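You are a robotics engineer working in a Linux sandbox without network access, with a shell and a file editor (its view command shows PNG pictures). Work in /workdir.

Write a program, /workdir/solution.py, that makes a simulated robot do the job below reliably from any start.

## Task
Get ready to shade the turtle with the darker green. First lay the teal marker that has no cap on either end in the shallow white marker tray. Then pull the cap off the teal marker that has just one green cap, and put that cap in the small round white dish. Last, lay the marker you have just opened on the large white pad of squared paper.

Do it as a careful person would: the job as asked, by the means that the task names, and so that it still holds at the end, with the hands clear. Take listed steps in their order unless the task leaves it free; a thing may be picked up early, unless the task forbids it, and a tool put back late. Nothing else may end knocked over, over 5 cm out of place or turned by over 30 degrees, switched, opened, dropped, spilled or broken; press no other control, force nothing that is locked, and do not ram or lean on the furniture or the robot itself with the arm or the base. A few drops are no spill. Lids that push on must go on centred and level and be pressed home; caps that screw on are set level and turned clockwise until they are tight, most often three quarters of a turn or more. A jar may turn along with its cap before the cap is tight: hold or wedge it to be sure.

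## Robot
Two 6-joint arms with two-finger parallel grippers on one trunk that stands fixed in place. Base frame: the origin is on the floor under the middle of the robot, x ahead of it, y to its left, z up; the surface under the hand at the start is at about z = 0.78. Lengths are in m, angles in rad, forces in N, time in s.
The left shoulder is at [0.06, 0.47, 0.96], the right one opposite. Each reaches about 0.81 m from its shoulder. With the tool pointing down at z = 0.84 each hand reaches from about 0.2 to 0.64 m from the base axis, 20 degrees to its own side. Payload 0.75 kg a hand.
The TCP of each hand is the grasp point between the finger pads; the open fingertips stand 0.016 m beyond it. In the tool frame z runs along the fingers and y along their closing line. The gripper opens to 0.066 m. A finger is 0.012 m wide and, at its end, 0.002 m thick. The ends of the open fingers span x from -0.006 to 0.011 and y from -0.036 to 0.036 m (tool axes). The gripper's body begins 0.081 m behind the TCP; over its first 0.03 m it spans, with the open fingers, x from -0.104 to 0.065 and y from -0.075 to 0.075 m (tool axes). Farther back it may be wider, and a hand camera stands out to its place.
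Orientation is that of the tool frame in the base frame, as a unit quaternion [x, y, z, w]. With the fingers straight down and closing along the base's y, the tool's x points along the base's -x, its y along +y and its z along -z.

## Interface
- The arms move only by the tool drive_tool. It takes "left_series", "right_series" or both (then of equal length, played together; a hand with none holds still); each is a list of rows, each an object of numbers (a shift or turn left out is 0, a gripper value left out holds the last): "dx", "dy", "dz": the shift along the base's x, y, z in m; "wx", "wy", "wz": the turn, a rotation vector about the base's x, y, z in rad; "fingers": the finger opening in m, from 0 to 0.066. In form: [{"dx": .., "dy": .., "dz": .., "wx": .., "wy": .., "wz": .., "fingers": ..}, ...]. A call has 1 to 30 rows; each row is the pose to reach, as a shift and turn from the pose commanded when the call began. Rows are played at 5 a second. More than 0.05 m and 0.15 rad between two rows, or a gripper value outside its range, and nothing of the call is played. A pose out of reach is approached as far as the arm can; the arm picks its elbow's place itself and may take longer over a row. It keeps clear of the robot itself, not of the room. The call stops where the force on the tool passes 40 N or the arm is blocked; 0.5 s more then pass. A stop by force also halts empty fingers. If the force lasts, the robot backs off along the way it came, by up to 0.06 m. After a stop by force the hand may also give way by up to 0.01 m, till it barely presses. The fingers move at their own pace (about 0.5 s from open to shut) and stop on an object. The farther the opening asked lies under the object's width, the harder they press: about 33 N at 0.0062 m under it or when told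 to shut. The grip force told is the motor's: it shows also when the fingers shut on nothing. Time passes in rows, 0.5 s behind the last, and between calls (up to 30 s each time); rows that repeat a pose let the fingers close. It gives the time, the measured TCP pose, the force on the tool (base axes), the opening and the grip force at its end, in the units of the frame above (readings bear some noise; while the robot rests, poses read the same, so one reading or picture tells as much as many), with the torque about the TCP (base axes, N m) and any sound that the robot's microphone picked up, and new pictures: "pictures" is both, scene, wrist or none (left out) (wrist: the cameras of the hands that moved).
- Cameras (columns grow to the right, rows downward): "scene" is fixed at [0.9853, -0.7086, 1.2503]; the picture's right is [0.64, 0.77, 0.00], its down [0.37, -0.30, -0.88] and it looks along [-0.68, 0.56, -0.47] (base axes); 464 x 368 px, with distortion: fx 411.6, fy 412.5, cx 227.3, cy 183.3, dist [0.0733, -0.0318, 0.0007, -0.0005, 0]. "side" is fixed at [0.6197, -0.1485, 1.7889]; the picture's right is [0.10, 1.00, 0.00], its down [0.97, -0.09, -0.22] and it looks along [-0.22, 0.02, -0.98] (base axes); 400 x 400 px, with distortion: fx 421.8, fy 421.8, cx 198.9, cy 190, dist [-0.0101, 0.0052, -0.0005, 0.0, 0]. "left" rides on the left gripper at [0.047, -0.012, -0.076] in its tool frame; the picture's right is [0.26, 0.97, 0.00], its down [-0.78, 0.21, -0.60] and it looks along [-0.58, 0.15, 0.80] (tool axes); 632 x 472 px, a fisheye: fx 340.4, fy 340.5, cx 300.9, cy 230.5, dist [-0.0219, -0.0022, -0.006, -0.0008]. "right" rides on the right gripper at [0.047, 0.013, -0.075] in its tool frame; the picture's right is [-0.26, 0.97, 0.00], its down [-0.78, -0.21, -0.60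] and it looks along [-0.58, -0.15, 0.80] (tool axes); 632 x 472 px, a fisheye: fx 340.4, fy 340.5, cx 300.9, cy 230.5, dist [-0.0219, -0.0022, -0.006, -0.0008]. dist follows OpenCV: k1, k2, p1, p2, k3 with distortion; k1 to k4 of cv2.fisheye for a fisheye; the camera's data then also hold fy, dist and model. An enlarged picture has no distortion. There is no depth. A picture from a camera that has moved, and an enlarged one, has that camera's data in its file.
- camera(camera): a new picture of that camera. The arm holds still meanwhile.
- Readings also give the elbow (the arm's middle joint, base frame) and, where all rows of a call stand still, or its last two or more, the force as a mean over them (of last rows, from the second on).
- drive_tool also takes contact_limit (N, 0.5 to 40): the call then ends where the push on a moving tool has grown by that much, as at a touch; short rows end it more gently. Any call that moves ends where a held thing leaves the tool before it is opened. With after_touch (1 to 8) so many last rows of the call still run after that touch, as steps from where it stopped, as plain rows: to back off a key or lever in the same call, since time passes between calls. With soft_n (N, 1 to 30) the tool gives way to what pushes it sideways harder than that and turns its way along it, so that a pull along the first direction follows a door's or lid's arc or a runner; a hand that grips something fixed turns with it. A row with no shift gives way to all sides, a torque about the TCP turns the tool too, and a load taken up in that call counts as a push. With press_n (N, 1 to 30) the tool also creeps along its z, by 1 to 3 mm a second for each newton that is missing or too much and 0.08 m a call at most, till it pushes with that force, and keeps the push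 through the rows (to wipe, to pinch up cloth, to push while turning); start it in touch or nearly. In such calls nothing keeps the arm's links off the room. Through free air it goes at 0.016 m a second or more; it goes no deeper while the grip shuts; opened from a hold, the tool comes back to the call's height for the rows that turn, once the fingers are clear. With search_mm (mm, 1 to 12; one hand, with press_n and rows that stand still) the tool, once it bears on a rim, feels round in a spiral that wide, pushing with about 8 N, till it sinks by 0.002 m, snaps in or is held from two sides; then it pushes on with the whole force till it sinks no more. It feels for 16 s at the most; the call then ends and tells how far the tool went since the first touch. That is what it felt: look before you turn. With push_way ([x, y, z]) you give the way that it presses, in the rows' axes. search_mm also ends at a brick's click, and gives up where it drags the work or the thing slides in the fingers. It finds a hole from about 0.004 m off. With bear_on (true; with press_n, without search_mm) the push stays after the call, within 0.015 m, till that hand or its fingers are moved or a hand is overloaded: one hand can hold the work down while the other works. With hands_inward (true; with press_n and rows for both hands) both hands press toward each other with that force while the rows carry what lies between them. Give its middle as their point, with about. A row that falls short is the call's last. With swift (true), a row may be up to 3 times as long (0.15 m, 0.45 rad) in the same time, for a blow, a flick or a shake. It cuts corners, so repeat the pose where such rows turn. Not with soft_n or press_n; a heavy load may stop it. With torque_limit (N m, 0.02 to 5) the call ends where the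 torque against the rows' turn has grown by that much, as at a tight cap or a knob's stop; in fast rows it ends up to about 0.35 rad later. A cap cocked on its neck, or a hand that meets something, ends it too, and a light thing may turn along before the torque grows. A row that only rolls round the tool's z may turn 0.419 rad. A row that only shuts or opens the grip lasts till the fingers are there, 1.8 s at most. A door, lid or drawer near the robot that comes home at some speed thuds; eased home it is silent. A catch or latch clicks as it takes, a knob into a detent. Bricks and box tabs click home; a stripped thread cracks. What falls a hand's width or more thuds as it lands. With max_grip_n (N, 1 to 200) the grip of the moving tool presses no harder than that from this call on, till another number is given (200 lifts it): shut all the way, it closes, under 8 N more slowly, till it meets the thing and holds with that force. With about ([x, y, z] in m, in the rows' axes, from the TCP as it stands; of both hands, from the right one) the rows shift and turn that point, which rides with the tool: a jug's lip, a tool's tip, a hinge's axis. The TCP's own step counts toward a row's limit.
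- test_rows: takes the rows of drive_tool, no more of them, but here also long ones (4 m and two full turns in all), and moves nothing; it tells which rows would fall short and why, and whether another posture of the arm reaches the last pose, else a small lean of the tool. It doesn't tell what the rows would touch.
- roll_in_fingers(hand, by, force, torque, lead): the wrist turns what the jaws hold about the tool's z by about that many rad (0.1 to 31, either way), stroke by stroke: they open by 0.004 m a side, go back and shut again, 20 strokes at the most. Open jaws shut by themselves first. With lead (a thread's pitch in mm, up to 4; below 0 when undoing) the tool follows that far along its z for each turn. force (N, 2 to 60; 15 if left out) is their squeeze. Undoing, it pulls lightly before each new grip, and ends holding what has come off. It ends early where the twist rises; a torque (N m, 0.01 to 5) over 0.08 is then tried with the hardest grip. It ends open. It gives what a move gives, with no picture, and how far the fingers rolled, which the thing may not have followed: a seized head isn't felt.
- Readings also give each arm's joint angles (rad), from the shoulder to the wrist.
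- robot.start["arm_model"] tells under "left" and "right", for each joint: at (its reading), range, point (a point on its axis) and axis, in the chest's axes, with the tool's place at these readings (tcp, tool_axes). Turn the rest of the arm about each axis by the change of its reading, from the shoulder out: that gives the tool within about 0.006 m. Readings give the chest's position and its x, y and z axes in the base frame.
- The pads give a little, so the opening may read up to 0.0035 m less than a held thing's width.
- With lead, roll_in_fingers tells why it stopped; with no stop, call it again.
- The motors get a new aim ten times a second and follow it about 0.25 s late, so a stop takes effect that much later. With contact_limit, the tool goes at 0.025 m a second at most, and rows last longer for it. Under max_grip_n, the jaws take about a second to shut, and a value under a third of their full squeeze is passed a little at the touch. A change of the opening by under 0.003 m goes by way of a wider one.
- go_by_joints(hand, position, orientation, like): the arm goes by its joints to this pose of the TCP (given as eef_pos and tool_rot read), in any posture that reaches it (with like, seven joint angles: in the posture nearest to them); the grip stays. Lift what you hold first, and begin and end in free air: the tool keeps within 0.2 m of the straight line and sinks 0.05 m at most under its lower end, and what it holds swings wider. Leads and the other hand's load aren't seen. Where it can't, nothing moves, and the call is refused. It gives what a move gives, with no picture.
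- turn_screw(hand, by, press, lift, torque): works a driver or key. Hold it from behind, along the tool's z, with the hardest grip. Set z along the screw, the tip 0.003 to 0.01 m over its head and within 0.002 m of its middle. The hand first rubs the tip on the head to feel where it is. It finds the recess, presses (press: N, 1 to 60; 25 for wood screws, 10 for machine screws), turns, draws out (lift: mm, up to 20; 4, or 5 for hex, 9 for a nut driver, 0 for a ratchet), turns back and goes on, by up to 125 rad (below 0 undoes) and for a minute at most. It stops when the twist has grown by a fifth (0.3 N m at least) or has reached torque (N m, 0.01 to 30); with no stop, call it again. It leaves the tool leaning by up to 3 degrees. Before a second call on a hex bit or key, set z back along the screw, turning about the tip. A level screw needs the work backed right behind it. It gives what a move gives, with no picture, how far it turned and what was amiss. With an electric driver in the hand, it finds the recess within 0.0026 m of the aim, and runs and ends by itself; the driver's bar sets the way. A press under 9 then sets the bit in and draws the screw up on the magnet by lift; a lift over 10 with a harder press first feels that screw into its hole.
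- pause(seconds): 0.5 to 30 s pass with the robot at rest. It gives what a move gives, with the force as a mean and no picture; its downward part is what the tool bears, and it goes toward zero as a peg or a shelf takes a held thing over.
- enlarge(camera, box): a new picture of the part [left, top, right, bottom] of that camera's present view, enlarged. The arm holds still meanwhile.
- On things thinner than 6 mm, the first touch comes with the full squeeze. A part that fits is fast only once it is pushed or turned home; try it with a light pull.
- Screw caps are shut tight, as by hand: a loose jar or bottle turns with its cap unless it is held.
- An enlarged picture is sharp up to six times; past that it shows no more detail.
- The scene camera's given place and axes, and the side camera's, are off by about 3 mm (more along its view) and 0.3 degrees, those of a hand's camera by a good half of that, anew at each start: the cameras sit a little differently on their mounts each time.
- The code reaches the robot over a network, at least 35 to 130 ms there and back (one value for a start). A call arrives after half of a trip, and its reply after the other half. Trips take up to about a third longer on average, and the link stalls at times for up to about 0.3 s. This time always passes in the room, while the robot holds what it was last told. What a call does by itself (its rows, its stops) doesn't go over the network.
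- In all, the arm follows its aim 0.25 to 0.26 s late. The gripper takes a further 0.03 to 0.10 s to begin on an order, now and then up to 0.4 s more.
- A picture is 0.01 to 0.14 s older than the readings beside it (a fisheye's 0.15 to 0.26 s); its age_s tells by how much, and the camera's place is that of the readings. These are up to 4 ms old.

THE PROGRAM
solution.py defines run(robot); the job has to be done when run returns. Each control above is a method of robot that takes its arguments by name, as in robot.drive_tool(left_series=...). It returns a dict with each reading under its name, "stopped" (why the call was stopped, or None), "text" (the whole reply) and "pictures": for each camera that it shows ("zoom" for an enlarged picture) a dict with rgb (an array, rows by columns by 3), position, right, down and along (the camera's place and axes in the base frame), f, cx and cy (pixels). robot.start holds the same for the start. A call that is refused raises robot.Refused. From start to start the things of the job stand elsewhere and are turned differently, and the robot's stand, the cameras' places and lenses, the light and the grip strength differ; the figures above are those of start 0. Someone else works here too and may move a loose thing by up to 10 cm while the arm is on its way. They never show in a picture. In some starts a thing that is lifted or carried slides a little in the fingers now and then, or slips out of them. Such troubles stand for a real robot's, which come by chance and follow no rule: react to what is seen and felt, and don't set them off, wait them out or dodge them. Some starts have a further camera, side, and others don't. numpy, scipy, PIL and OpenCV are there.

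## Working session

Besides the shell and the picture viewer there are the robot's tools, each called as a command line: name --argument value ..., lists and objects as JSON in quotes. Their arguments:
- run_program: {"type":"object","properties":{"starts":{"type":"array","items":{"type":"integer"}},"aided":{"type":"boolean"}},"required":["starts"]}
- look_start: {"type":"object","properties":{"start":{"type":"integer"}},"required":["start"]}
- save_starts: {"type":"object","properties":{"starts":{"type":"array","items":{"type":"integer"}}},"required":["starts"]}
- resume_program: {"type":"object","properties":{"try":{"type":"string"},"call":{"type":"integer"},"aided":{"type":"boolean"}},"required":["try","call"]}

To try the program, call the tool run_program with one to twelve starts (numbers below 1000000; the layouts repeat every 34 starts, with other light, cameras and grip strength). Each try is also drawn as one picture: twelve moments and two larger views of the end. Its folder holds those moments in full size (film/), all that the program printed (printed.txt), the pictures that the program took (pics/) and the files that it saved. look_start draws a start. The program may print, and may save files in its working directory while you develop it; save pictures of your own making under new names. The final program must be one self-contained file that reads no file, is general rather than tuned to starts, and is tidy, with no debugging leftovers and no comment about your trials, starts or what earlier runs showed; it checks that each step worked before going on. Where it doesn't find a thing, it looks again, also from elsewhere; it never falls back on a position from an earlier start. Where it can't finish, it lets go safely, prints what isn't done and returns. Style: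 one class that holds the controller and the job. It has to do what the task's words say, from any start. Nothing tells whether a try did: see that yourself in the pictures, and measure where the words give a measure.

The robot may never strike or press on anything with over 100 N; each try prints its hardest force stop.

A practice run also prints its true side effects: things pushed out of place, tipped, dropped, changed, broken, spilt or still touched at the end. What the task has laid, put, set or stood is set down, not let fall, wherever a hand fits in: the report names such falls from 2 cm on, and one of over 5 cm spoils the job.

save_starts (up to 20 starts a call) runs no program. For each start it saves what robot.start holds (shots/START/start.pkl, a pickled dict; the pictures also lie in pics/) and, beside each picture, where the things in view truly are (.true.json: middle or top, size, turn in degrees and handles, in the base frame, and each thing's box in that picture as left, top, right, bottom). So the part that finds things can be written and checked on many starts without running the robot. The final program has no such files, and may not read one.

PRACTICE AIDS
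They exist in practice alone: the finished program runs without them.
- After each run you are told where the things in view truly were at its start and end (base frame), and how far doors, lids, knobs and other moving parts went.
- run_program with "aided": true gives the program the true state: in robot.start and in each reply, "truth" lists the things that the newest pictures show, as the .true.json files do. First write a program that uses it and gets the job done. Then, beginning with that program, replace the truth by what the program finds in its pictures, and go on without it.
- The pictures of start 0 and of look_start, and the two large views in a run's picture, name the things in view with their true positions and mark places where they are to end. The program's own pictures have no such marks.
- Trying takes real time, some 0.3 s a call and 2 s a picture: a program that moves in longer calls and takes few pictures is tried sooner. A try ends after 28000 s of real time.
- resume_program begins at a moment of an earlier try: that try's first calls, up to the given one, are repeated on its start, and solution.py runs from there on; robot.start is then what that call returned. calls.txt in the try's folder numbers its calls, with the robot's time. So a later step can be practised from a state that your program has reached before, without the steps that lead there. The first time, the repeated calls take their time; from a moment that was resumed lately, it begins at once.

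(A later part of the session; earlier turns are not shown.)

```bash
cd /workdir; sed -n 1,420p solution.py
```

```text
"""Put the bare marker in the tray, uncap the other one, put its cap in the dish, lay it on the pad.

The arms' readings are a few degrees off, so each hand picture is matched to the table's grain as the
scene camera shows it. That calibrates the arms as they work; things are found by colour and outline.
"""
from types import SimpleNamespace as Record

import cv2
import numpy as np
from scipy.spatial.transform import Rotation

HANDS = ("left", "right")
UP = np.array([0.0, 0.0, 1.0])
TABLE = 0.78
WOOD, GREEN, TEAL, WHITE = range(4)
AREA = np.array([[0.19, -0.72], [0.80, 0.46]])  # the table within the arms' reach

# The arms: the six moving joints, the lead that each needs against its friction, and their droop.
JOINTS = [0, 1, 3, 4, 5, 6]
PLAY = np.array([3.0, 3.0, 7.5, 2.5, 4.0, 3.0]) * 1e-3
DRAG = np.array([0.0, 0.03, 0.0, 0.0, 0.0, 0.0])
DROOP = np.array([0.0, 0.049, 0.017, 0.0, 0.0, 0.0])
HAND_LENGTH, STRETCH = 0.216, 0.578  # wrist to fingertips; shoulder to wrist with the elbow still bent
TIP = np.array([0.001, 0.0, 0.016])  # the fingertips' edge that is lowest on a leaning hand

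# Calibration: the scene camera's error, then for each arm its joint offsets, its camera's seat and
# what is left over at its present place. SPREAD is how large each may be.
SCENE = slice(0, 6)
OFFSETS = {"left": slice(6, 12), "right": slice(24, 30)}
SEAT = {"left": slice(12, 18), "right": slice(30, 36)}
LOCAL = {"left": slice(18, 24), "right": slice(36, 42)}
ARM_SPREAD = [0.025, 0.01, 0.015, 0.08, 0.03, 0.04] + [0.0012] * 3 + [0.003] * 3 + [0.0007] * 3 + [0.003] * 3
SPREAD = np.array([0.005] * 3 + [0.006] * 3 + ARM_SPREAD * 2)


# ---------------------------------------------------------------- geometry and kinematics

def turn(vector):
    return cv2.Rodrigues(np.asarray(vector, float))[0]


def turn_vector(matrix):
    return Rotation.from_matrix(matrix).as_rotvec()


def wrap(angle):
    return (angle + np.pi) % (2 * np.pi) - np.pi


def level(yaw):
    return np.array([np.cos(yaw), np.sin(yaw), 0.0])


def heading(vector):
    return np.arctan2(vector[1], vector[0])


def tool_axes(yaw, lean):
    """Fingers down and closing level, the camera side toward yaw, the fingertips leaning that way."""
    return turn(UP * yaw) @ np.diag([1.0, -1.0, -1.0]) @ turn([0.0, lean, 0.0])


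def tool_yaw(axes):
    return heading(axes[:, 1]) + np.pi / 2


def box(xs, ys, zs):
    return np.array([(x, y, z) for x in xs for y in ys for z in zs])


def make_arm(model, chest):
    axes = np.array(model["axis"])[JOINTS]
    return Record(at=np.array(model["at"])[JOINTS], limits=np.array(model["range"])[JOINTS],
                  points=np.array(model["point"])[JOINTS] + chest, tcp=np.array(model["tcp"]) + chest,
                  axes=axes / np.linalg.norm(axes, axis=1)[:, None],
                  tool=Rotation.from_matrix(np.array(model["tool_axes"]).T).as_matrix())


def forward(arm, joints):
    """The TCP's place, the tool's axes and the Jacobian."""
    rot, shift, axes, points = np.eye(3), np.zeros(3), [], []
    for axis, point, angle in zip(arm.axes, arm.points, joints - arm.at):
        axes.append(rot @ axis)
        points.append(rot @ point + shift)
        rot = rot @ turn(axis * angle)
        shift = points[-1] - rot @ point
    tcp = rot @ arm.tcp + shift
    return tcp, rot @ arm.tool, np.vstack([np.cross(axes, tcp - np.array(points)).T, np.array(axes).T])


def inverse(arm, tcp, axes, joints):
    """The joints near the given ones that bring the tool to this pose, and how far they miss it."""
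    weight = np.array([1, 1, 1, 0.2, 0.2, 0.2])
    for _ in range(40):
        place, rot, jacobian = forward(arm, joints)
        error = np.r_[tcp - place, turn_vector(axes @ rot.T)] * weight
        if np.linalg.norm(error) < 2e-5:
            break
        jacobian = jacobian * weight[:, None]
        step = jacobian.T @ np.linalg.solve(jacobian @ jacobian.T + 2e-5 * np.eye(6), error)
        joints = np.clip(joints + step * min(1.0, 0.3 / (np.abs(step).max() + 1e-9)), *arm.limits.T)
    return joints, np.linalg.norm(error)


def wrist_roll(arm, point, axes):
    """How far a hand at this pose is turned from facing its own shoulder with its camera side."""
    return wrap(tool_yaw(axes) - heading(arm.points[0] - point))


def wrist_offset(arm, tip, axes):
    """From the shoulder to the wrist of a hand at this pose."""
    return tip - HAND_LENGTH * axes[:, 2] - arm.points[1]


def draw_in(arm, tip, axes):
    """This point, moved level toward the shoulder as far as it takes to keep the elbow bent."""
    offset = wrist_offset(arm, tip, axes)
    excess = np.hypot(*offset[:2]) - np.sqrt(max(STRETCH ** 2 - offset[2] ** 2, 0))
    return tip - max(excess, 0) * level(heading(offset))


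HAND_BODY = [box((-0.03, 0.03), (-0.075, 0.075), (-0.07, -0.2)), box((0, 0.062), (-0.025, 0.025), (-0.07, -0.1)),
             box((-0.025, 0.025), (-0.022, 0.022), (-0.012, 0.012)) @ turn([0, 0.45, 0]).T + [-0.084, 0, -0.114]]


def finger_parts(opening):
    """Convex pieces of both fingers in the tool frame: the two blades first."""
    blade = np.vstack([box((0.001, 0.008), (0, 0.003), (0.016,)), box((-0.02, 0.024), (0.0055, 0.024), (-0.048,))])
    knuckle = np.array([(0.0205 + 0.009 * np.cos(a), y, -0.051 + 0.009 * np.sin(a))
                        for a in np.arange(8) * np.pi / 4 for y in (0.005, 0.024)])
    root = box((-0.0215, 0.021), (0.0055, 0.025), (-0.048, -0.085))
    return [(part + [0, opening / 2, 0]) * [1, side, 1] for part in (blade, knuckle, root) for side in (-1, 1)]


# ---------------------------------------------------------------- cameras

def make_view(picture):
    axes = np.array([picture["right"], picture["down"], picture["along"]]).T
    return Record(rgb=np.asarray(picture["rgb"]), place=np.array(picture["position"], float),
                  axes=Rotation.from_matrix(axes).as_matrix(), fisheye=picture.get("model") == "fisheye",
                  focal=np.array([picture["f"], picture.get("fy", picture["f"])]),
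                  centre=np.array([picture["cx"], picture["cy"]]), dist=np.array(picture.get("dist", np.zeros(5))))


def project(view, points):
    x, y, z = np.moveaxis((points - view.place) @ view.axes, -1, 0)
    k = view.dist
    if view.fisheye:
        radius = np.hypot(x, y) + 1e-9
        angle = np.arctan2(radius, z)
        square = np.minimum(angle, 1.3) ** 2
        gain = angle * (1 + square * (k[0] + square * (k[1] + square * (k[2] + square * k[3])))) / radius
        u, v = x * gain, y * gain
    else:
        x, y = x / np.maximum(z, 1e-3), y / np.maximum(z, 1e-3)
        square = np.minimum(x * x + y * y, 1.0)
        gain = 1 + square * (k[0] + square * (k[1] + square * k[4]))
        u = x * gain + 2 * k[2] * x * y + k[3] * (square + 2 * x * x)
        v = y * gain + 2 * k[3] * x * y + k[2] * (square + 2 * y * y)
    return (np.stack([u, v], -1) * view.focal + view.centre).astype(np.float32)


def sample(view, image, points):
    """An image's values at a grid of points in the room; zero outside the picture."""
    return cv2.remap(image, project(view, points), None, cv2.INTER_LINEAR)


def grid(low, high, step, height):
    x, y = np.meshgrid(np.arange(low[0], high[0], step), np.arange(low[1], high[1], step), indexing="ij")
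    return np.dstack([x, y, np.full_like(x, height)])


def on_table(origin, rays):
    return origin + rays * ((TABLE - origin[2]) / rays[..., 2:])


def silhouette(view, parts):
    """The pixels that these convex pieces cover."""
    mask = np.zeros(view.rgb.shape[:2], np.uint8)
    share = np.linspace(0, 0.5, 4)[:, None]
    for part in parts:
        points = (part[:, None, None] * share + part[None, :, None] * (1 - share)).reshape(-1, 3)
        rays = points - view.place
        points = points[rays @ view.axes[:, 2] > 0.05 * np.linalg.norm(rays, axis=1)]
        if len(points) > 2:
            outline = cv2.convexHull(np.round(project(view, points) * 16).astype(np.int32))
            cv2.fillConvexPoly(mask, outline, 1, cv2.LINE_8, 4)
    return mask


def climb(score, start, steps, rounds=5):
    """Pattern search for the highest score."""
    best, steps = np.array(start, float), np.array(steps, float)
    top = score(best)
    for _ in range(rounds):
        for _ in range(12):
            before = top
            for step in np.vstack([np.diag(steps)[steps > 0], -np.diag(steps)[steps > 0]]):
                value = score(best + step)
                if value > top:
                    best, top = best + step, value
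            if top == before:
                break
        steps /= 2
    return best


def camera_seat(view, opening):
    """How far a hand camera (given in the tool frame) sits from its stated place, by its fingertips."""
    light = cv2.GaussianBlur(view.rgb.max(axis=2), (0, 0), 0.8).astype(np.float32)
    tips = [box((-0.004, 0.012), (side * opening / 2, side * (opening / 2 + 0.008)), (0.016, -0.004))
            for side in (-1, 1)]
    near = cv2.dilate(silhouette(view, tips), np.ones((25, 25))) > 0
    dark, bright = np.percentile(light[near], (15, 80))
    evidence = np.clip((0.6 * dark + 0.4 * bright - light) / 15, -1, 1) * near
    blades = finger_parts(opening)[:2]
    return climb(lambda seat: evidence[silhouette(view, [blade - seat for blade in blades]) > 0].sum()
                 - 1e6 * seat @ seat, np.zeros(3), [0.001] * 3, 4)


# ---------------------------------------------------------------- colours and the table's grain

def ramp(value, zero, one):
    return np.clip((value - zero) / (one - zero), 0, 1)


def sort_colours(view, hidden):
    """Give the view soft masks of its colours, judged against the wood's, and the wood's grain."""
    rows, columns = np.indices(hidden.shape)
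    free = (hidden == 0) & (np.minimum(rows, columns) > 1) & (rows < len(rows) - 2) & (columns < rows.shape[1] - 2)
    if view.fisheye:
        free &= np.hypot(columns - view.centre[0], rows - view.centre[1]) < 1.03 * view.focal[0]
    logs = np.log(cv2.GaussianBlur(view.rgb, (0, 0), 0.7).astype(np.float32) + 8)
    tones = np.dstack([logs[..., 0] - logs[..., 1], logs[..., 2] - logs[..., 1], logs[..., 1]])
    warmth = tones[..., 0] - tones[..., 1]
    lit = free & (tones[..., 2] > 4.2) & (tones[..., 0] > 0.03) & (tones[..., 1] < -0.05)
    if lit.sum() > 500:
        lit &= warmth > np.percentile(warmth[lit], 85) - 0.18
        tones = tones - np.median(tones[lit], axis=0)
    else:
        tones = tones - np.float32([0.19, -0.21, 5.1])
    red, blue, light = np.moveaxis(tones, -1, 0)
    green = np.maximum(ramp(red, -0.14, -0.22), ramp(red + blue, -0.2, -0.32))  # overexposed, it turns yellow
    green *= ramp(blue, 0.13, 0.03) * ramp(light, -0.9, -0.6)
    wood = np.minimum(ramp(blue - red, 0.29, 0.19) * ramp(red, -0.16, -0.1) * ramp(light, -1.2, -0.9), 1 - green)
    teal = ramp(red, -0.24, -0.32) * ramp(blue, 0.08, 0.15) * ramp(light, 0.3, 0.1)
    white = np.clip(1 - wood - green - teal, 0, 1) * ramp(light, -0.55, -0.25) * ramp(red + blue, 0.25, 0.17)
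    view.colours = (np.dstack([wood, green, teal, white]) * free[..., None]).astype(np.float32)
    plain = cv2.erode((view.colours[..., WOOD] > 0.5).astype(np.float32), np.ones((5, 5)))
    view.grain = np.dstack([np.log(view.rgb.mean(axis=2, dtype=np.float32) + 12), plain])


def grain_from_above(view, points):
    """The fine pattern of the wood at a grid of table points, and where the view shows it."""
    light, plain = np.moveaxis(sample(view, view.grain, points), -1, 0)
    plain = (plain > 0.99).astype(np.float32)
    fine, coarse = (cv2.GaussianBlur(light * plain, (0, 0), blur) / (cv2.GaussianBlur(plain, (0, 0), blur) + 1e-4)
                    for blur in (1, 6))
    return (fine - coarse) * plain, plain


def match_grain(pattern, reference, usable, reach):
    """Pairs of pixels (row, column) at which the pattern and the reference show the same wood."""
    half = 15
    edge = half + reach
    cover = cv2.blur(usable, (2 * half, 2 * half))
    places = [(i, j) for i in range(edge, pattern.shape[0] - edge, half)
              for j in range(edge, pattern.shape[1] - edge, half) if cover[i, j] > 0.8]
    pairs = []
    for i, j in places[::len(places) // 400 + 1]:
        fit = cv2.matchTemplate(reference[i - edge:i + edge + 1, j - edge:j + edge + 1],
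                                pattern[i - half:i + half + 1, j - half:j + half + 1], cv2.TM_CCOEFF_NORMED)
        _, top, _, (v, u) = cv2.minMaxLoc(fit)
        if top > 0.4 and 0 < min(u, v) and max(u, v) < 2 * reach:
            across = [(a - b) / (2 * (a + b - 2 * top) - 1e-9)
                      for a, b in ((fit[u - 1, v], fit[u + 1, v]), (fit[u, v - 1], fit[u, v + 1]))]
            pairs.append([(i, j), (i + u - reach + across[0], j + v - reach + across[1])])
    if len(pairs) < 15:
        return np.zeros((0, 2, 2))
    pairs = np.array(pairs)
    _, agree = cv2.findHomography(pairs[:, 0], pairs[:, 1], cv2.RANSAC, 2.0)
    return pairs[agree.ravel() > 0]


def update_estimate(mean, covariance, misfit, noise):
    """Iterated Kalman update for a misfit that ought to be zero."""
    estimate, prior = mean, np.linalg.inv(covariance)
    for _ in range(4):
        error = misfit(estimate)
        slopes = np.array([misfit(estimate + step) - error for step in np.eye(len(mean)) * 1e-5]).T / 1e-5
        weights = 1 / (1 + (error / (1.5 * np.median(np.abs(error)) + 3e-4)) ** 2) / noise ** 2
        information = prior + slopes.T @ (slopes * weights[:, None])
        estimate = estimate - np.linalg.solve(information, prior @ (estimate - mean) + slopes.T @ (weights * error))
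    return estimate, np.linalg.inv(information), (estimate - mean) @ prior @ (estimate - mean)


# ---------------------------------------------------------------- the things, and finding them

THICK, HALF_LENGTH, CAP_AT = 0.013, 0.072, 0.0615


def circle(radius, centre=(0, 0, 0)):
    return np.array([radius * level(angle) for angle in np.arange(24) * np.pi / 12]) + centre


def rod(*sections):
    """A round piece along x, from (x, radius) pairs."""
    return np.vstack([circle(radius, (0, 0, x))[::3, ::-1] for x, radius in sections])


def stroke(start, end, radius=THICK / 2):
    """Discs (x, y, radius) along a line."""
    return np.linspace([*start, radius], [*end, radius], 50)


def clearance(points, discs):
    """How far each point keeps off these discs, seen from above."""
    return (np.linalg.norm(points[..., None, :2] - discs[:, :2], axis=-1) - discs[:, 2]).min(axis=-1, initial=1)


BACK = np.array([-1, 1, 1])
BODY = box((-0.044, 0.044), (-0.0061, 0.0061), (-0.0061, 0.0061))
NECK, NIB = rod((0.044, 0.0048), (0.056, 0.0045), (0.062, 0.0025)), rod((0.062, 0.0022), (HALF_LENGTH, 0))
CAP = box((-0.0175, 0.0175), (-0.0066, 0.0066), (-THICK / 2, THICK / 2))
CAP_ON = CAP + [CAP_AT, 0, 0]
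CAP_CORE, NECK_CORE = CAP * 0.7 + [CAP_AT, 0, 0], rod((0.048, 0.003), (0.058, 0.0022))
PAD_HALF, STRIP_HALF = 0.094, 0.0315
STRIP_MIDDLE, STRIP_AXES = np.array([-0.0315, -0.004, 0]), turn(np.radians(37) * UP)
STRIP = box((-0.105, 0.105), (-STRIP_HALF, STRIP_HALF), (0,)) @ STRIP_AXES.T + STRIP_MIDDLE
TURTLE_AT = np.array([0.015, 0.03, 0])
TURTLE, TURTLE_CORE = circle(0.017, TURTLE_AT), circle(0.012, TURTLE_AT)
TRAY_LANES = (-0.082, -0.042, -0.002)
TRAY_MARKERS = [BODY[:, [1, 0, 2]] + [x, 0, 0] for x in TRAY_LANES]
TRAY_BARS = np.vstack([stroke((x, -0.075), (x, 0.075)) for x in TRAY_LANES]
                      + [stroke((x, -0.088), (x, 0.088), 0.003) for x in (-0.103, 0.103)]
                      + [stroke((-0.103, y), (0.103, y), 0.003) for y in (-0.088, 0.088)])
BOWL = np.vstack([circle(0.0445), circle(0.036, (0, 0, -0.018)), circle(0.024, (0, 0, -0.033))])

# How much wood, green, teal and white speak for each colour: glare whitens a marker, and white things bear others.
EVIDENCE = {TEAL: (0, 0, 1, 0.4), GREEN: (0, 1, 0, 0.2), WHITE: (0, 1, 1, 1)}

# A shape: convex pieces by colour; checks (a piece, a colour, its least and largest share there); its origin's
# height; the blur that it stands out from; its turns in steps of 5 degrees; the least match that counts; how far
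# apart two finds must lie; whether it is too wide for a low hand's camera; and the discs in which it bars a finger.
BARE_END = [(NECK_CORE, WOOD, 0, 0.5), (NECK_CORE, GREEN, 0, 0.15), (CAP_CORE, GREEN, 0, 0.6)]
BARE_BACK = [(part * BACK, *rule) for part, *rule in BARE_END] + [(BODY, TEAL, 0.15, 1)]
SLIM = dict(rest=THICK / 2, blur=0.007, least=0.38, wide=False)
BROAD = dict(blur=0.01, apart=(0.05, 0.05))
BARE = Record(
    pieces={TEAL: [BODY, NECK, NECK * BACK], GREEN: [NIB, NIB * BACK]}, checks=BARE_END + BARE_BACK,
    turns=36, apart=(0.09, 0.02), bars=stroke((-0.065, 0), (0.065, 0)), **SLIM)
SHAPES = {
    "bare marker": BARE,
    "opened marker": BARE,
    "capped marker": Record(
        pieces={TEAL: [BODY, NECK * BACK], GREEN: [CAP_ON, NIB * BACK]},
        checks=BARE_BACK + [(CAP_CORE, GREEN, 0.4, 1)],
        turns=72, apart=(0.09, 0.02), bars=stroke((-0.065, 0), (0.073, 0)), **SLIM),
    "cap": Record(
        pieces={GREEN: [CAP]},
        checks=[(CAP, GREEN, 0.4, 1)] + [(CAP + [x, 0, 0], colour, 0, 0.4)
                                         for x in (-0.038, 0.038) for colour in (TEAL, GREEN)],
        turns=36, apart=(0.04, 0.02), bars=stroke((-0.011, 0), (0.011, 0)), **SLIM),
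    "tray": Record(
        pieces={WHITE: [box((-0.105, 0.105), (-0.09, 0.09), (0, -0.009))], TEAL: TRAY_MARKERS},
        checks=[(part, TEAL, 0.3, 1) for part in TRAY_MARKERS[1:]],
        rest=0.011, turns=72, least=0.5, wide=True, bars=TRAY_BARS, **BROAD),
    "pad": Record(
        pieces={WHITE: [box((-PAD_HALF, PAD_HALF), (-PAD_HALF, PAD_HALF), (0,)), STRIP], GREEN: [TURTLE]},
        checks=[(TURTLE_CORE, WHITE, 0, 0.5), (TURTLE_CORE, WOOD, 0, 0.5)],
        rest=0.004, turns=72, least=0.57, wide=True, bars=np.zeros((0, 3)), **BROAD),
    "dish": Record(
        pieces={WHITE: [BOWL]}, checks=[(BOWL, WHITE, 0.5, 1)],
        rest=0.033, turns=1, least=0.68, wide=False, bars=np.array([[0, 0, 0.045]]), **BROAD),
}


def contrast(value, known, blur):
    """How far each value stands out from the known values around it."""
    return value - known * cv2.GaussianBlur(value, (0, 0), blur) / (cv2.GaussianBlur(known, (0, 0), blur) + 1e-3)


def make_sight(view, shape, middle, radius, step):
    """What a view shows about a point, redrawn on a level plane, with the contrast of the shape's colours."""
    extent = max(np.linalg.norm(part, axis=1).max() for parts in shape.pieces.values() for part in parts)
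    half = int((radius + extent) / step) * step
    points = grid(middle - half, middle + half + step / 2, step, middle[2])
    colours = sample(view, view.colours, points)
    known, blur = colours.sum(axis=2), shape.blur / step
    contrasts = {colour: contrast(colours @ np.float32(EVIDENCE[colour]), known, blur) for colour in shape.pieces}
    return Record(eye=view.place, corner=points[0, 0], step=step, colours=colours, known=known, blur=blur,
                  contrast=contrasts)


def cover(sight, parts, place, axes):
    """The cells of a sight that these pieces of a thing would cover."""
    mask = np.zeros(sight.known.shape, np.uint8)
    for part in parts:
        rays = place + part @ axes.T - sight.eye
        cells = (sight.eye + rays * ((sight.corner[2] - sight.eye[2]) / rays[:, 2:]) - sight.corner) / sight.step
        cv2.fillConvexPoly(mask, cv2.convexHull(np.round(cells[:, 1::-1] * 16).astype(np.int32)), 1, cv2.LINE_8, 4)
    return mask


def agreement(sights, pieces, place, axes):
    """The number of cells over which the sights bear out these coloured pieces at this pose."""
    masks = [(sight.contrast[colour], cover(sight, parts, place, axes))
             for sight in sights for colour, parts in pieces.items()]
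    return sum(cv2.mean(image, mask)[0] * cv2.countNonZero(mask) for image, mask in masks)


def judge(sights, shape, place, axes):
    """A thing at this pose: how well its main colour matches, how much is seen, and how its checks come out."""
    colour, parts = next(iter(shape.pieces.items()))
    ideal, unseen = 1e-6, 1
    for sight in sights:
        mask = cover(sight, parts, place, axes).astype(np.float32)
        shown, whole = ((contrast(mask * known, known, sight.blur) * mask).sum()
                        for known in (sight.known, np.ones_like(mask)))
        ideal, unseen = ideal + shown, unseen * (1 - shown / (whole + 1e-6))
```

View /workdir/runs/021_start126/film.png

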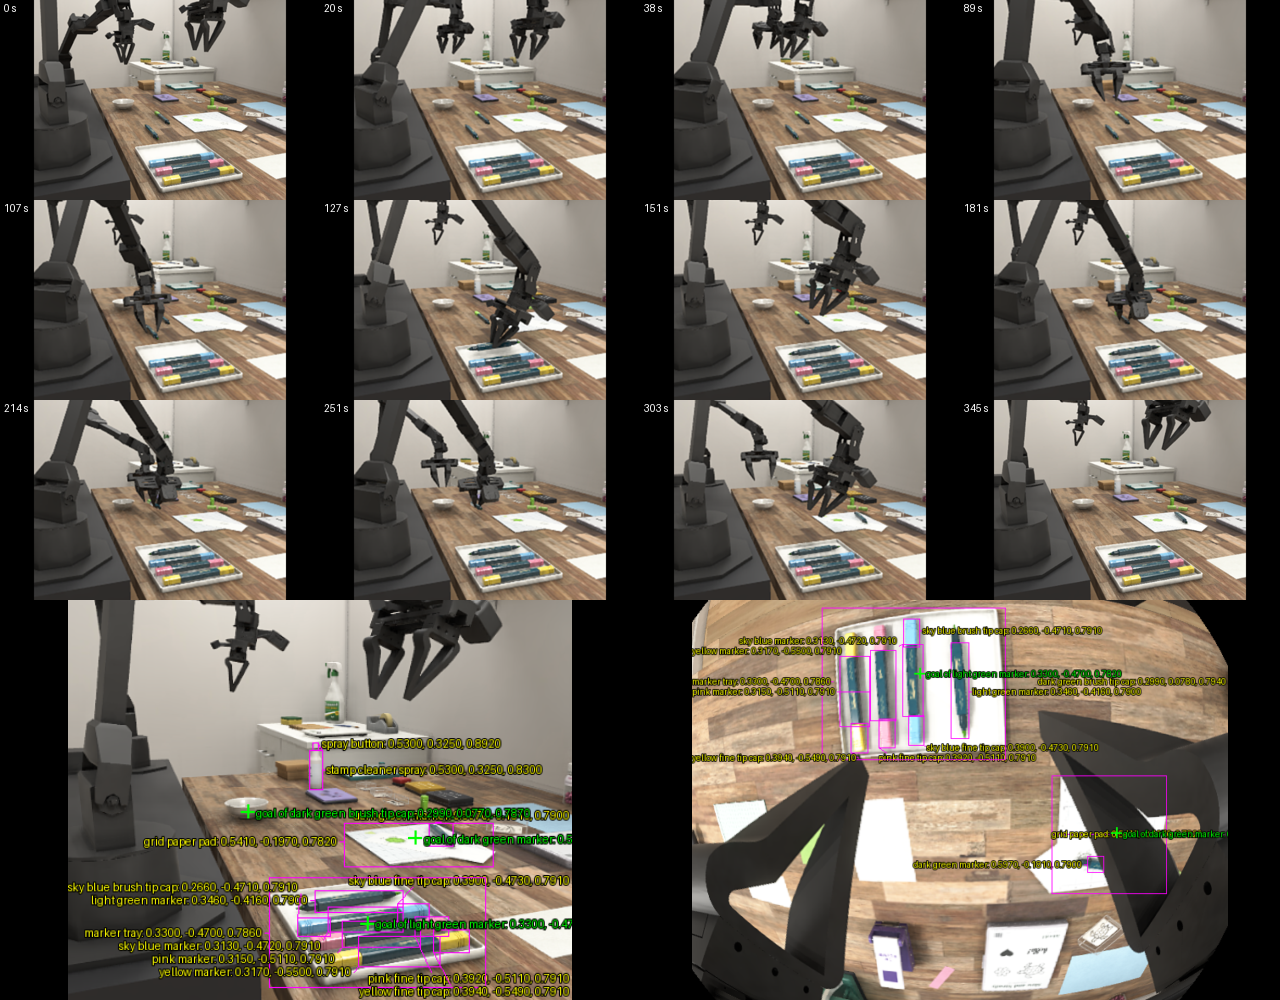

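```bash
cd /workdir; sed -n 420,800p solution.py
```

```text
        ideal, unseen = ideal + shown, unseen * (1 - shown / (whole + 1e-6))
    match = agreement(sights, {colour: parts}, place, axes) / ideal
    verdicts = []
    for part, colour, least, most in shape.checks:
        shares = np.sum([cv2.mean(sight.colours, cover(sight, [part], place, axes)) for sight in sights], axis=0)
        if shares.sum() > 0.2:
            verdicts.append(least <= shares[colour] / shares.sum() <= most)
    fits = match > shape.least and unseen < 0.7
    return Record(place=place, axes=axes, match=match, seen=1 - unseen, fits=fits, likely=fits and all(verdicts),
                  checked=len(verdicts) == len(shape.checks))


def fit(views, shape, place, axes, freedom):
    """The pose near this one at which the shape suits the views best; freedom is along and about its axes."""
    sights = [make_sight(view, shape, place, 0.035, shape.blur / 10) for view in views]

    def pose(change):
        return place + axes @ (change * freedom)[:3], axes @ turn((change * freedom)[3:])

    change = climb(lambda change: agreement(sights, shape.pieces, *pose(change)) - 15 * change @ change,
                   np.zeros(6), 0.5 * (np.array(freedom) > 0))
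    return judge(sights, shape, *pose(change))


def correlate(image, mask):
    """The image's sum under the mask, for the mask's middle at each cell."""
    left, top, width, height = cv2.boundingRect(mask)
    middle = len(mask) // 2
    half = max(middle - left, middle - top, left + width - middle, top + height - middle)
    kernel = mask[max(middle - half, 0):middle + half + 1, max(middle - half, 0):middle + half + 1]
    return cv2.filter2D(image, -1, kernel.astype(np.float32), borderType=cv2.BORDER_CONSTANT)


def outlook_from(view):
    """The views, middle and radius for a search over all that a high view shows."""
    return [view], on_table(view.place, view.axes[:, 2]), 0.33


def candidates(views, shape, middle, radius):
    """The few poses within this radius at which a lying thing suits the views best, the nearer favoured."""
    step, yaws = shape.blur * 0.45, np.radians(5) * np.arange(shape.turns)
    sights = [make_sight(view, shape, middle, radius, step) for view in views]
    scores = np.array([sum(correlate(sight.contrast[colour], cover(sight, parts, middle, turn(yaw * UP)))
                           for sight in sights for colour, parts in shape.pieces.items()) for yaw in yaws])
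    places = sights[0].corner + np.dstack([*np.indices(scores.shape[1:]), np.zeros(scores.shape[1:])]) * step
    distance = np.linalg.norm(places - middle, axis=2)
    on_top = ((places[..., :2] > AREA[0]) & (places[..., :2] < AREA[1])).all(axis=2)
    best = scores.max(axis=0) * (1 - distance) * (distance < radius) * on_top
    least = 0.3 * best.max()
    for _ in range(8):
        row, column = np.unravel_index(best.argmax(), best.shape)
        if best[row, column] <= max(least, 3):
            return
        thing = fit(views, shape, places[row, column], turn(yaws[scores[:, row, column].argmax()] * UP),
                    [0.01, 0.01, 0, 0, 0, 0.1 * (shape.turns > 1)])
        yield thing
        near = np.abs((places - places[row, column]) @ thing.axes)
        best[(near[..., :2] < shape.apart).all(axis=2)] = 0


# ---------------------------------------------------------------- where things are laid

# The height of each holder's floor, and the half length and width in which a thing counts as laid.
FLOORS = {"tray": 0.004, "pad": 0.004, "dish": 0.007}
ROOM = {"tray": np.array([0.1, 0.085]), "pad": np.array([PAD_HALF, PAD_HALF]), "dish": np.array([0.033, 0.033])}


def margin(holder, points):
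    """How far these points, in a holder's frame, keep inside its room."""
    return (ROOM[holder] - np.abs(points[..., :2])).min(axis=(-2, -1))


def pad_spots():
    """Spots for a marker on the pad: well inside it, off the turtle, and beside the turtle's card where it can be."""
    places, spots = grid((-0.05, -0.05), (0.055, 0.055), 0.01, 0).reshape(-1, 3), []
    for yaw in np.radians(np.arange(7, 360, 10)):
        points = places[:, None] + np.linspace(-HALF_LENGTH, HALF_LENGTH, 9)[:, None] * level(yaw)
        beside = np.abs((points - STRIP_MIDDLE) @ STRIP_AXES[:, 1]) - STRIP_HALF
        inside = margin("pad", points)
        merit = 2 * np.minimum(inside, 0.016) + np.clip(beside[:, ::2], 0, 0.018) @ [0.1, 0.2, 0.4, 0.2, 0.1]
        free = (inside > 0.004) & (np.linalg.norm(points - TURTLE_AT, axis=2).min(axis=1) > 0.032)
        spots += [(value, place, yaw) for value, place in zip(merit[free], places[free])]
    return spots


# A spot: its merit, and a thing's place and turn in its holder's frame.
SPOTS = {"tray": [(-0.1 * abs(skew), np.array([0.052, 0, 0]), side * np.pi / 2 + skew)
                  for skew in (0, 0.2, -0.2) for side in (-1, 1)],
         "pad": pad_spots(),
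         "dish": [(0, np.zeros(3), np.radians(yaw)) for yaw in (-90, -110, -70, -130, -20, -160)]}


# ---------------------------------------------------------------- the job

CARRY, CRUISE = 0.044, 0.09  # the fingertips' height over the table on their way, with a load and without
NEAREST = 0.22  # how near the trunk a hand goes to look about
HOVER = 0.003  # how far over its floor a thing is let go
GAPE = 0.034  # the opening with which the fingers come down on a thing
DEPTH = 0.003  # how far the fingertips reach below the middle of what they grip
GRIP_SHIFTS = {"bare marker": (0, -0.015, 0.015, -0.03, 0.03), "opened marker": (0, -0.015, 0.015, -0.03, 0.03),
               "capped marker": (0, -0.015, -0.03), "cap": (0, -0.009, 0.009)}  # along a thing, from its middle
MIDDLES = [np.array([0.43, y, TABLE]) for y in (-0.36, -0.12, 0.12)]
LOOKOUTS = {hand: [(np.array(pose[:3]), tool_axes(*np.radians(pose[3:]))) for pose in poses] for hand, poses in {
    "left": [(0.32, 0.3, 1.03, 170, 10), (0.33, 0.12, 1.0, 210, 15),
             (0.28, 0.07, 1.04, 170, 10), (0.34, 0.22, 1.02, 110, 25)],
    "right": [(0.38, -0.41, 1.04, 190, 20), (0.48, -0.27, 1.0, 190, 10),
              (0.4, -0.26, 1.04, 255, 30), (0.34, -0.13, 1.0, 190, 20)]}.items()}
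ASIDES = np.array([[-0.07, 0.03, 0.06], [0.06, -0.03, 0.13]])  # steps off a lost thing's place; a load isn't raised
STEPS = [("lay the bare marker in the tray", ("right", "bare marker", "tray")),
         ("pull the cap off the other marker", None),
         ("put the cap in the dish", ("left", "cap", "dish")),
         ("lay the opened marker on the pad", ("right", "opened marker", "pad"))]


def make_grip(name, shift=0.0):
    """The hold to take on a thing: the hand leans so that its camera sees it and the other hand has room."""
    ahead, lean = {"capped marker": (0.008, 30), "cap": (0.0015, 22)}.get(name, (0.0, 25))
    axes = tool_axes(0, np.radians(lean)).T
    pose = dict(place=axes @ [ahead + shift, 0, DEPTH], axes=axes)
    return Record(name=name, first=Record(**pose), **pose)


def thing_pose(grip, tip, axes):
    """The pose of the gripped thing for these fingertips and tool axes."""
    return tip + axes @ grip.place, axes @ grip.axes


def hand_pose(grip, place, axes):
    """The fingertips and the tool's axes at which the gripped thing has this pose."""
    axes = axes @ grip.axes.T
    return place - axes @ grip.place, axes


class MarkerJob:
    """The controller of both arms, and the job."""

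    def __init__(self, robot):
        self.robot = robot
        chest = np.array(robot.start["chest position"])
        self.arms = {hand: make_arm(robot.start["arm_model"][hand], chest) for hand in HANDS}
        self.errors, self.doubt = np.zeros(len(SPREAD)), np.diag(SPREAD ** 2)
        self.calibrated = set()  # the hands whose pictures have been matched to the table's map
        self.scene = make_view(robot.start["pictures"]["scene"])
        self.table_map = None
        self.known = {}  # each thing as it was last seen
        self.lost = set()  # the things that were not found near their last place
        self.grips = dict.fromkeys(HANDS)  # what each hand holds, placed from its fingertips in its axes
        self.undone = [deed for deed, _ in STEPS]
        self.read(robot.start)
        for arm in self.arms.values():
            arm.aim = arm.joints

    # ------------------------------------------------------------ moving

    def read(self, reply):
        for hand, arm in self.arms.items():
            arm.place = np.array(reply[hand + "_eef_pos"])
            arm.rot = Rotation.from_quat(reply[hand + "_tool_rot"]).as_matrix()
            arm.joints = inverse(arm, arm.place, arm.rot, np.array(reply[hand + "_joint angles"])[JOINTS])[0]
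            arm.opening = reply[hand + "_opening"]
            if self.grips[hand] and arm.opening < 0.007:
                print(f"The {self.grips[hand].name} has slipped out of the {hand} hand.")
                self.forget_grip(hand)

    def true_tool(self, hand, errors):
        arm, local = self.arms[hand], errors[LOCAL[hand]]
        tcp, axes, _ = forward(arm, arm.joints + errors[OFFSETS[hand]])
        return tcp + local[:3], turn(local[3:]) @ axes

    def pose(self, hand):
        """Where the fingertips truly are, and the tool's true axes."""
        tcp, axes = self.true_tool(hand, self.errors)
        return tcp + axes @ TIP, axes

    def solve(self, hand, tip, axes, joints):
        """The joint readings at which the hand truly has this pose, and how far they miss it."""
        offsets, local = self.errors[OFFSETS[hand]], self.errors[LOCAL[hand]]
        joints, miss = inverse(self.arms[hand], tip - axes @ TIP - local[:3], turn(-local[3:]) @ axes, joints + offsets)
        return joints - offsets, miss

    def reaches(self, hand, tip, axes):
        """Whether the hand gets there with its elbow and wrist bent and no joint near its stop."""
        arm, side = self.arms[hand], 1 if hand == "right" else -1
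        roll = wrist_roll(arm, tip, axes)
        if np.linalg.norm(wrist_offset(arm, tip, axes)) > STRETCH or abs(roll) > 2.95:
            return False
        guess = [side * heading(tip - arm.points[0]), 0.6, 1.4, 0, 1.0, -side * roll]
        joints, miss = self.solve(hand, tip, axes, np.array(guess))
        spare = np.minimum(joints - arm.limits[:, 0], arm.limits[:, 1] - joints).min()
        return miss < 5e-4 and spare > 0.1 and joints[4] > 0.35 and abs(joints[3]) < 1.5

    def swing(self, hand, tip, axes):
        """The turn about the vertical to this pose, the way round that the wrist allows."""
        arm, (start, rot) = self.arms[hand], self.pose(hand)
        return (wrist_roll(arm, tip, axes) - wrist_roll(arm, start, rot)
                + wrap(heading(tip - arm.points[0]) - heading(start - arm.points[0])))

    def rows(self, hand, tip, axes, shares):
        """Rows along the straight way to a pose, each joint led by what its friction and droop take."""
        arm, (start, rot) = self.arms[hand], self.pose(hand)
        swing = self.swing(hand, tip, axes)
        rest = turn_vector(rot.T @ turn(-swing * UP) @ axes)
        joints, lever = arm.joints, forward(arm, arm.joints)[2][2]
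        lead = wanted = arm.aim - joints
        origin, origin_axes, _ = forward(arm, joints + lead + DROOP * lever)
        rows = []
        for share in shares:
            between = turn(share * swing * UP) @ rot @ turn(share * rest)
            ahead = self.solve(hand, draw_in(arm, start + share * (tip - start), between), between, joints)[0]
            lever = forward(arm, ahead)[2][2]
            play = PLAY + DRAG * np.abs(lever)
            wanted = np.clip(wanted + (ahead - joints) * play / 0.001, -play, play)
            joints, lead = ahead, lead + np.clip(wanted - lead, -play, play)
            place, pointing, _ = forward(arm, joints + lead + DROOP * lever)
            step = np.r_[place - origin, turn_vector(pointing @ origin_axes.T)]
            rows.append(dict(zip(("dx", "dy", "dz", "wx", "wy", "wz"), step.tolist())))
        return rows, lead

    def move(self, goals, pace=0.025):
        """Take the hands to their (tip, axes) together, by at most pace a row."""
        need = np.inf
        while need > 24:
            need = 0
            for hand, (tip, axes) in goals.items():
                start, rot = self.pose(hand)
                swing = self.swing(hand, tip, axes)
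                angle = np.hypot(swing, np.linalg.norm(turn_vector(rot.T @ turn(-swing * UP) @ axes)))
                need = max(need, np.linalg.norm(tip - start) / pace, angle / 0.1)
            count = int(min(need, 24)) + 4
            speeds = np.minimum(np.minimum(np.arange(1, count + 1), np.arange(count, 0, -1)), 3)
            shares = np.cumsum(speeds) / speeds.sum() * min(1, 24 / (need + 1e-9))
            plans = {hand: self.rows(hand, *goal, np.r_[shares, shares[-1]]) for hand, goal in goals.items()}
            reply = self.robot.drive_tool(**{hand + "_series": rows for hand, (rows, _) in plans.items()})
            self.read(reply)
            for hand, (_, lead) in plans.items():
                self.arms[hand].aim = self.arms[hand].joints + (0 if reply["stopped"] else lead)
            if reply["stopped"]:
                self.read(self.robot.pause(seconds=1))
                raise RuntimeError("a move was cut short")

    def travel(self, hand, tip, axes):
        """Go to a pose: up first and down last if it lies aside, low with a load, slowly near the table."""
        start, rot = self.pose(hand)
        height = TABLE + (CARRY if self.grips[hand] else CRUISE)
        if np.linalg.norm((tip - start)[:2]) + 0.05 * abs(self.swing(hand, tip, axes)) > 0.015:
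            if start[2] < height - 0.005:
                self.move({hand: (np.r_[start[:2], height], rot)}, 0.01)
            above = np.r_[tip[:2], max(tip[2], height)]
            self.move({hand: (above, axes)}, 0.015 if self.grips[hand] else 0.025)
            if np.linalg.norm(self.pose(hand)[0] - above) > 0.01:
                self.move({hand: (above, axes)}, 0.015)
            if tip[2] > height - 0.005:
                return
        if self.pose(hand)[0][2] > tip[2] + 0.012:
            self.move({hand: (tip + 0.008 * UP, axes)}, 0.012)
        self.move({hand: (tip, axes)}, 0.008)

    def fingers(self, hand, opening):
        self.read(self.robot.drive_tool(**{hand + "_series": [{"fingers": opening}] * 3}))

    # ------------------------------------------------------------ looking

    def hidden(self, view, own=None):
        """The pixels that the hands hide. Of its own hand, a camera sees only the fingers."""
        parts = []
        for hand, arm in self.arms.items():
            tcp, axes = self.true_tool(hand, self.errors)
            parts += [tcp + part @ axes.T for part in finger_parts(arm.opening) + ([] if hand == own else HAND_BODY)]
        return cv2.dilate(silhouette(view, parts), np.ones((7, 7)))

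    def snapshot(self, hand):
        """A picture from a hand at rest, placed in its tool's frame."""
        self.read(self.robot.pause(seconds=0.5))
        arm, view = self.arms[hand], make_view(self.robot.camera(camera=hand)["pictures"][hand])
        view.place, view.axes = arm.rot.T @ (view.place - arm.place), arm.rot.T @ view.axes
        return view

    def true_camera(self, hand, mount, errors):
        (tcp, axes), seat = self.true_tool(hand, errors), errors[SEAT[hand]]
        return tcp + axes @ (mount[0] + seat[:3]), axes @ turn(seat[3:]) @ mount[1]

    def from_map(self, points, errors):
        """Where points of the map, which trusts the scene camera's stated place, truly lie."""
        error = errors[SCENE]
        return on_table(self.scene.place + error[:3], (points - self.scene.place) @ turn(error[3:]).T)

    def scene_view(self, middle, width):
        """An enlarged scene picture of the table about a point, placed as stated."""
        size = np.array(self.scene.rgb.shape[1::-1])
        pixels = width * self.scene.focal[0] / np.linalg.norm(middle - self.scene.place)
        half = size / 2 * np.clip(pixels / size[0], 0.17, 1)
        centre = np.clip(project(self.scene, middle), half, size - half)
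        reply = self.robot.enlarge(camera="scene", box=np.r_[centre - half, centre + half].astype(int).tolist())
        return make_view(reply["pictures"]["zoom"])

    def overview(self, middle):
        """An enlarged scene picture about a point, placed where the camera truly is."""
        view, error = self.scene_view(middle, 0.5), self.errors[SCENE]
        view.place, view.axes = view.place + error[:3], turn(error[3:]) @ view.axes
        sort_colours(view, self.hidden(view))
        return view

    def map_table(self):
        """The table's grain from above at 1 mm, from the scene camera."""
        points = grid(*AREA, 0.001, TABLE)
        total, weights = 0, 0
        for view in [self.scene] + [self.scene_view(middle, 0.45) for middle in MIDDLES]:
            sort_colours(view, np.zeros(view.rgb.shape[:2]))
            pattern, plain = grain_from_above(view, points)
            weight = plain * float(view.focal[0] / 500) ** 4
            total, weights = total + pattern * weight, weights + weight
        self.table_map = np.dstack([total / (weights + 1e-6), weights > 0]).astype(np.float32)

    def calibrate(self, hand, view, mount):
        """Correct the estimated errors so that this hand picture agrees with the map."""
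        mean, doubt, local = self.errors.copy(), self.doubt.copy(), LOCAL[hand]
        mean[local], doubt[local], doubt[:, local] = 0, 0, 0
        doubt[local, local] = np.diag(SPREAD[local] ** 2)
        rough = np.sqrt(np.diag(doubt)[OFFSETS[hand]].sum()) > 0.04
        estimate, result = mean, None
        for coarse, reach in [(2, 32), (2, 8), (1, 5)] if rough else [(1, 10), (1, 4)]:
            view.place, view.axes = self.true_camera(hand, mount, estimate)
            radius = 1.8 * (view.place[2] - TABLE)
            low, high = (np.clip((view.place[:2] + side * radius - AREA[0]) * 1000, 0, self.table_map.shape[:2])
                         .astype(int) for side in (-1, 1))
            if (high - low).min() < 80:
                break
            shape = (high - low) // coarse
            high = low + shape * coarse
            part = self.table_map[low[0]:high[0], low[1]:high[1]]
            part = cv2.resize(part, shape[::-1], interpolation=cv2.INTER_AREA)

            def map_points(pixels):
                flat = AREA[0] + (low + (pixels + 0.5) * coarse - 0.5) / 1000
                return np.concatenate([flat, np.full_like(flat[..., :1], TABLE)], -1)

            pattern, plain = grain_from_above(view, self.from_map(map_points(np.dstack(np.indices(shape))), estimate))
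            pairs = match_grain(pattern, part[..., 0].copy(), plain * part[..., 1], reach)
            if len(pairs) < 15:
                break
            rays = (self.from_map(map_points(pairs[:, 0]), estimate) - view.place) @ view.axes
            matched = map_points(pairs[:, 1])

            def misfit(errors):
                place, axes = self.true_camera(hand, mount, errors)
                return (on_table(place, rays @ axes.T) - self.from_map(matched, errors))[:, :2].ravel()

            result = update_estimate(mean, doubt, misfit, 0.0005 * coarse * np.sqrt(1 + len(pairs) / 40))
            estimate = result[0]
        if result is not None and result[2] < 150:
            self.errors, self.doubt = result[:2]
            self.calibrated.add(hand)
        view.place, view.axes = self.true_camera(hand, mount, self.errors)

    def look(self, hand, view=None):
        """A picture from this hand's camera, placed where the camera truly is."""
        view = view or self.snapshot(hand)
        mount = view.place, view.axes
        view.place, view.axes = self.true_camera(hand, mount, self.errors)
        sort_colours(view, self.hidden(view, hand))
        self.calibrate(hand, view, mount)
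        return view

    def seat_camera(self, hand):
        view = self.snapshot(hand)
        seat = np.arange(len(SPREAD))[SEAT[hand]][:3]
        self.errors[seat] = camera_seat(view, self.arms[hand].opening)
        self.doubt[seat, seat] = 0.0005 ** 2
        return self.look(hand, view)

    # ------------------------------------------------------------ finding

    def floor(self, point):
        """The height of what a thing at this point lies on."""
        for holder, height in FLOORS.items():
            found = self.known.get(holder)
            if found and margin(holder, (point[None] - found.place) @ found.axes) > 0:
                return TABLE + height
        return TABLE

    def obstacles(self, *but):
```

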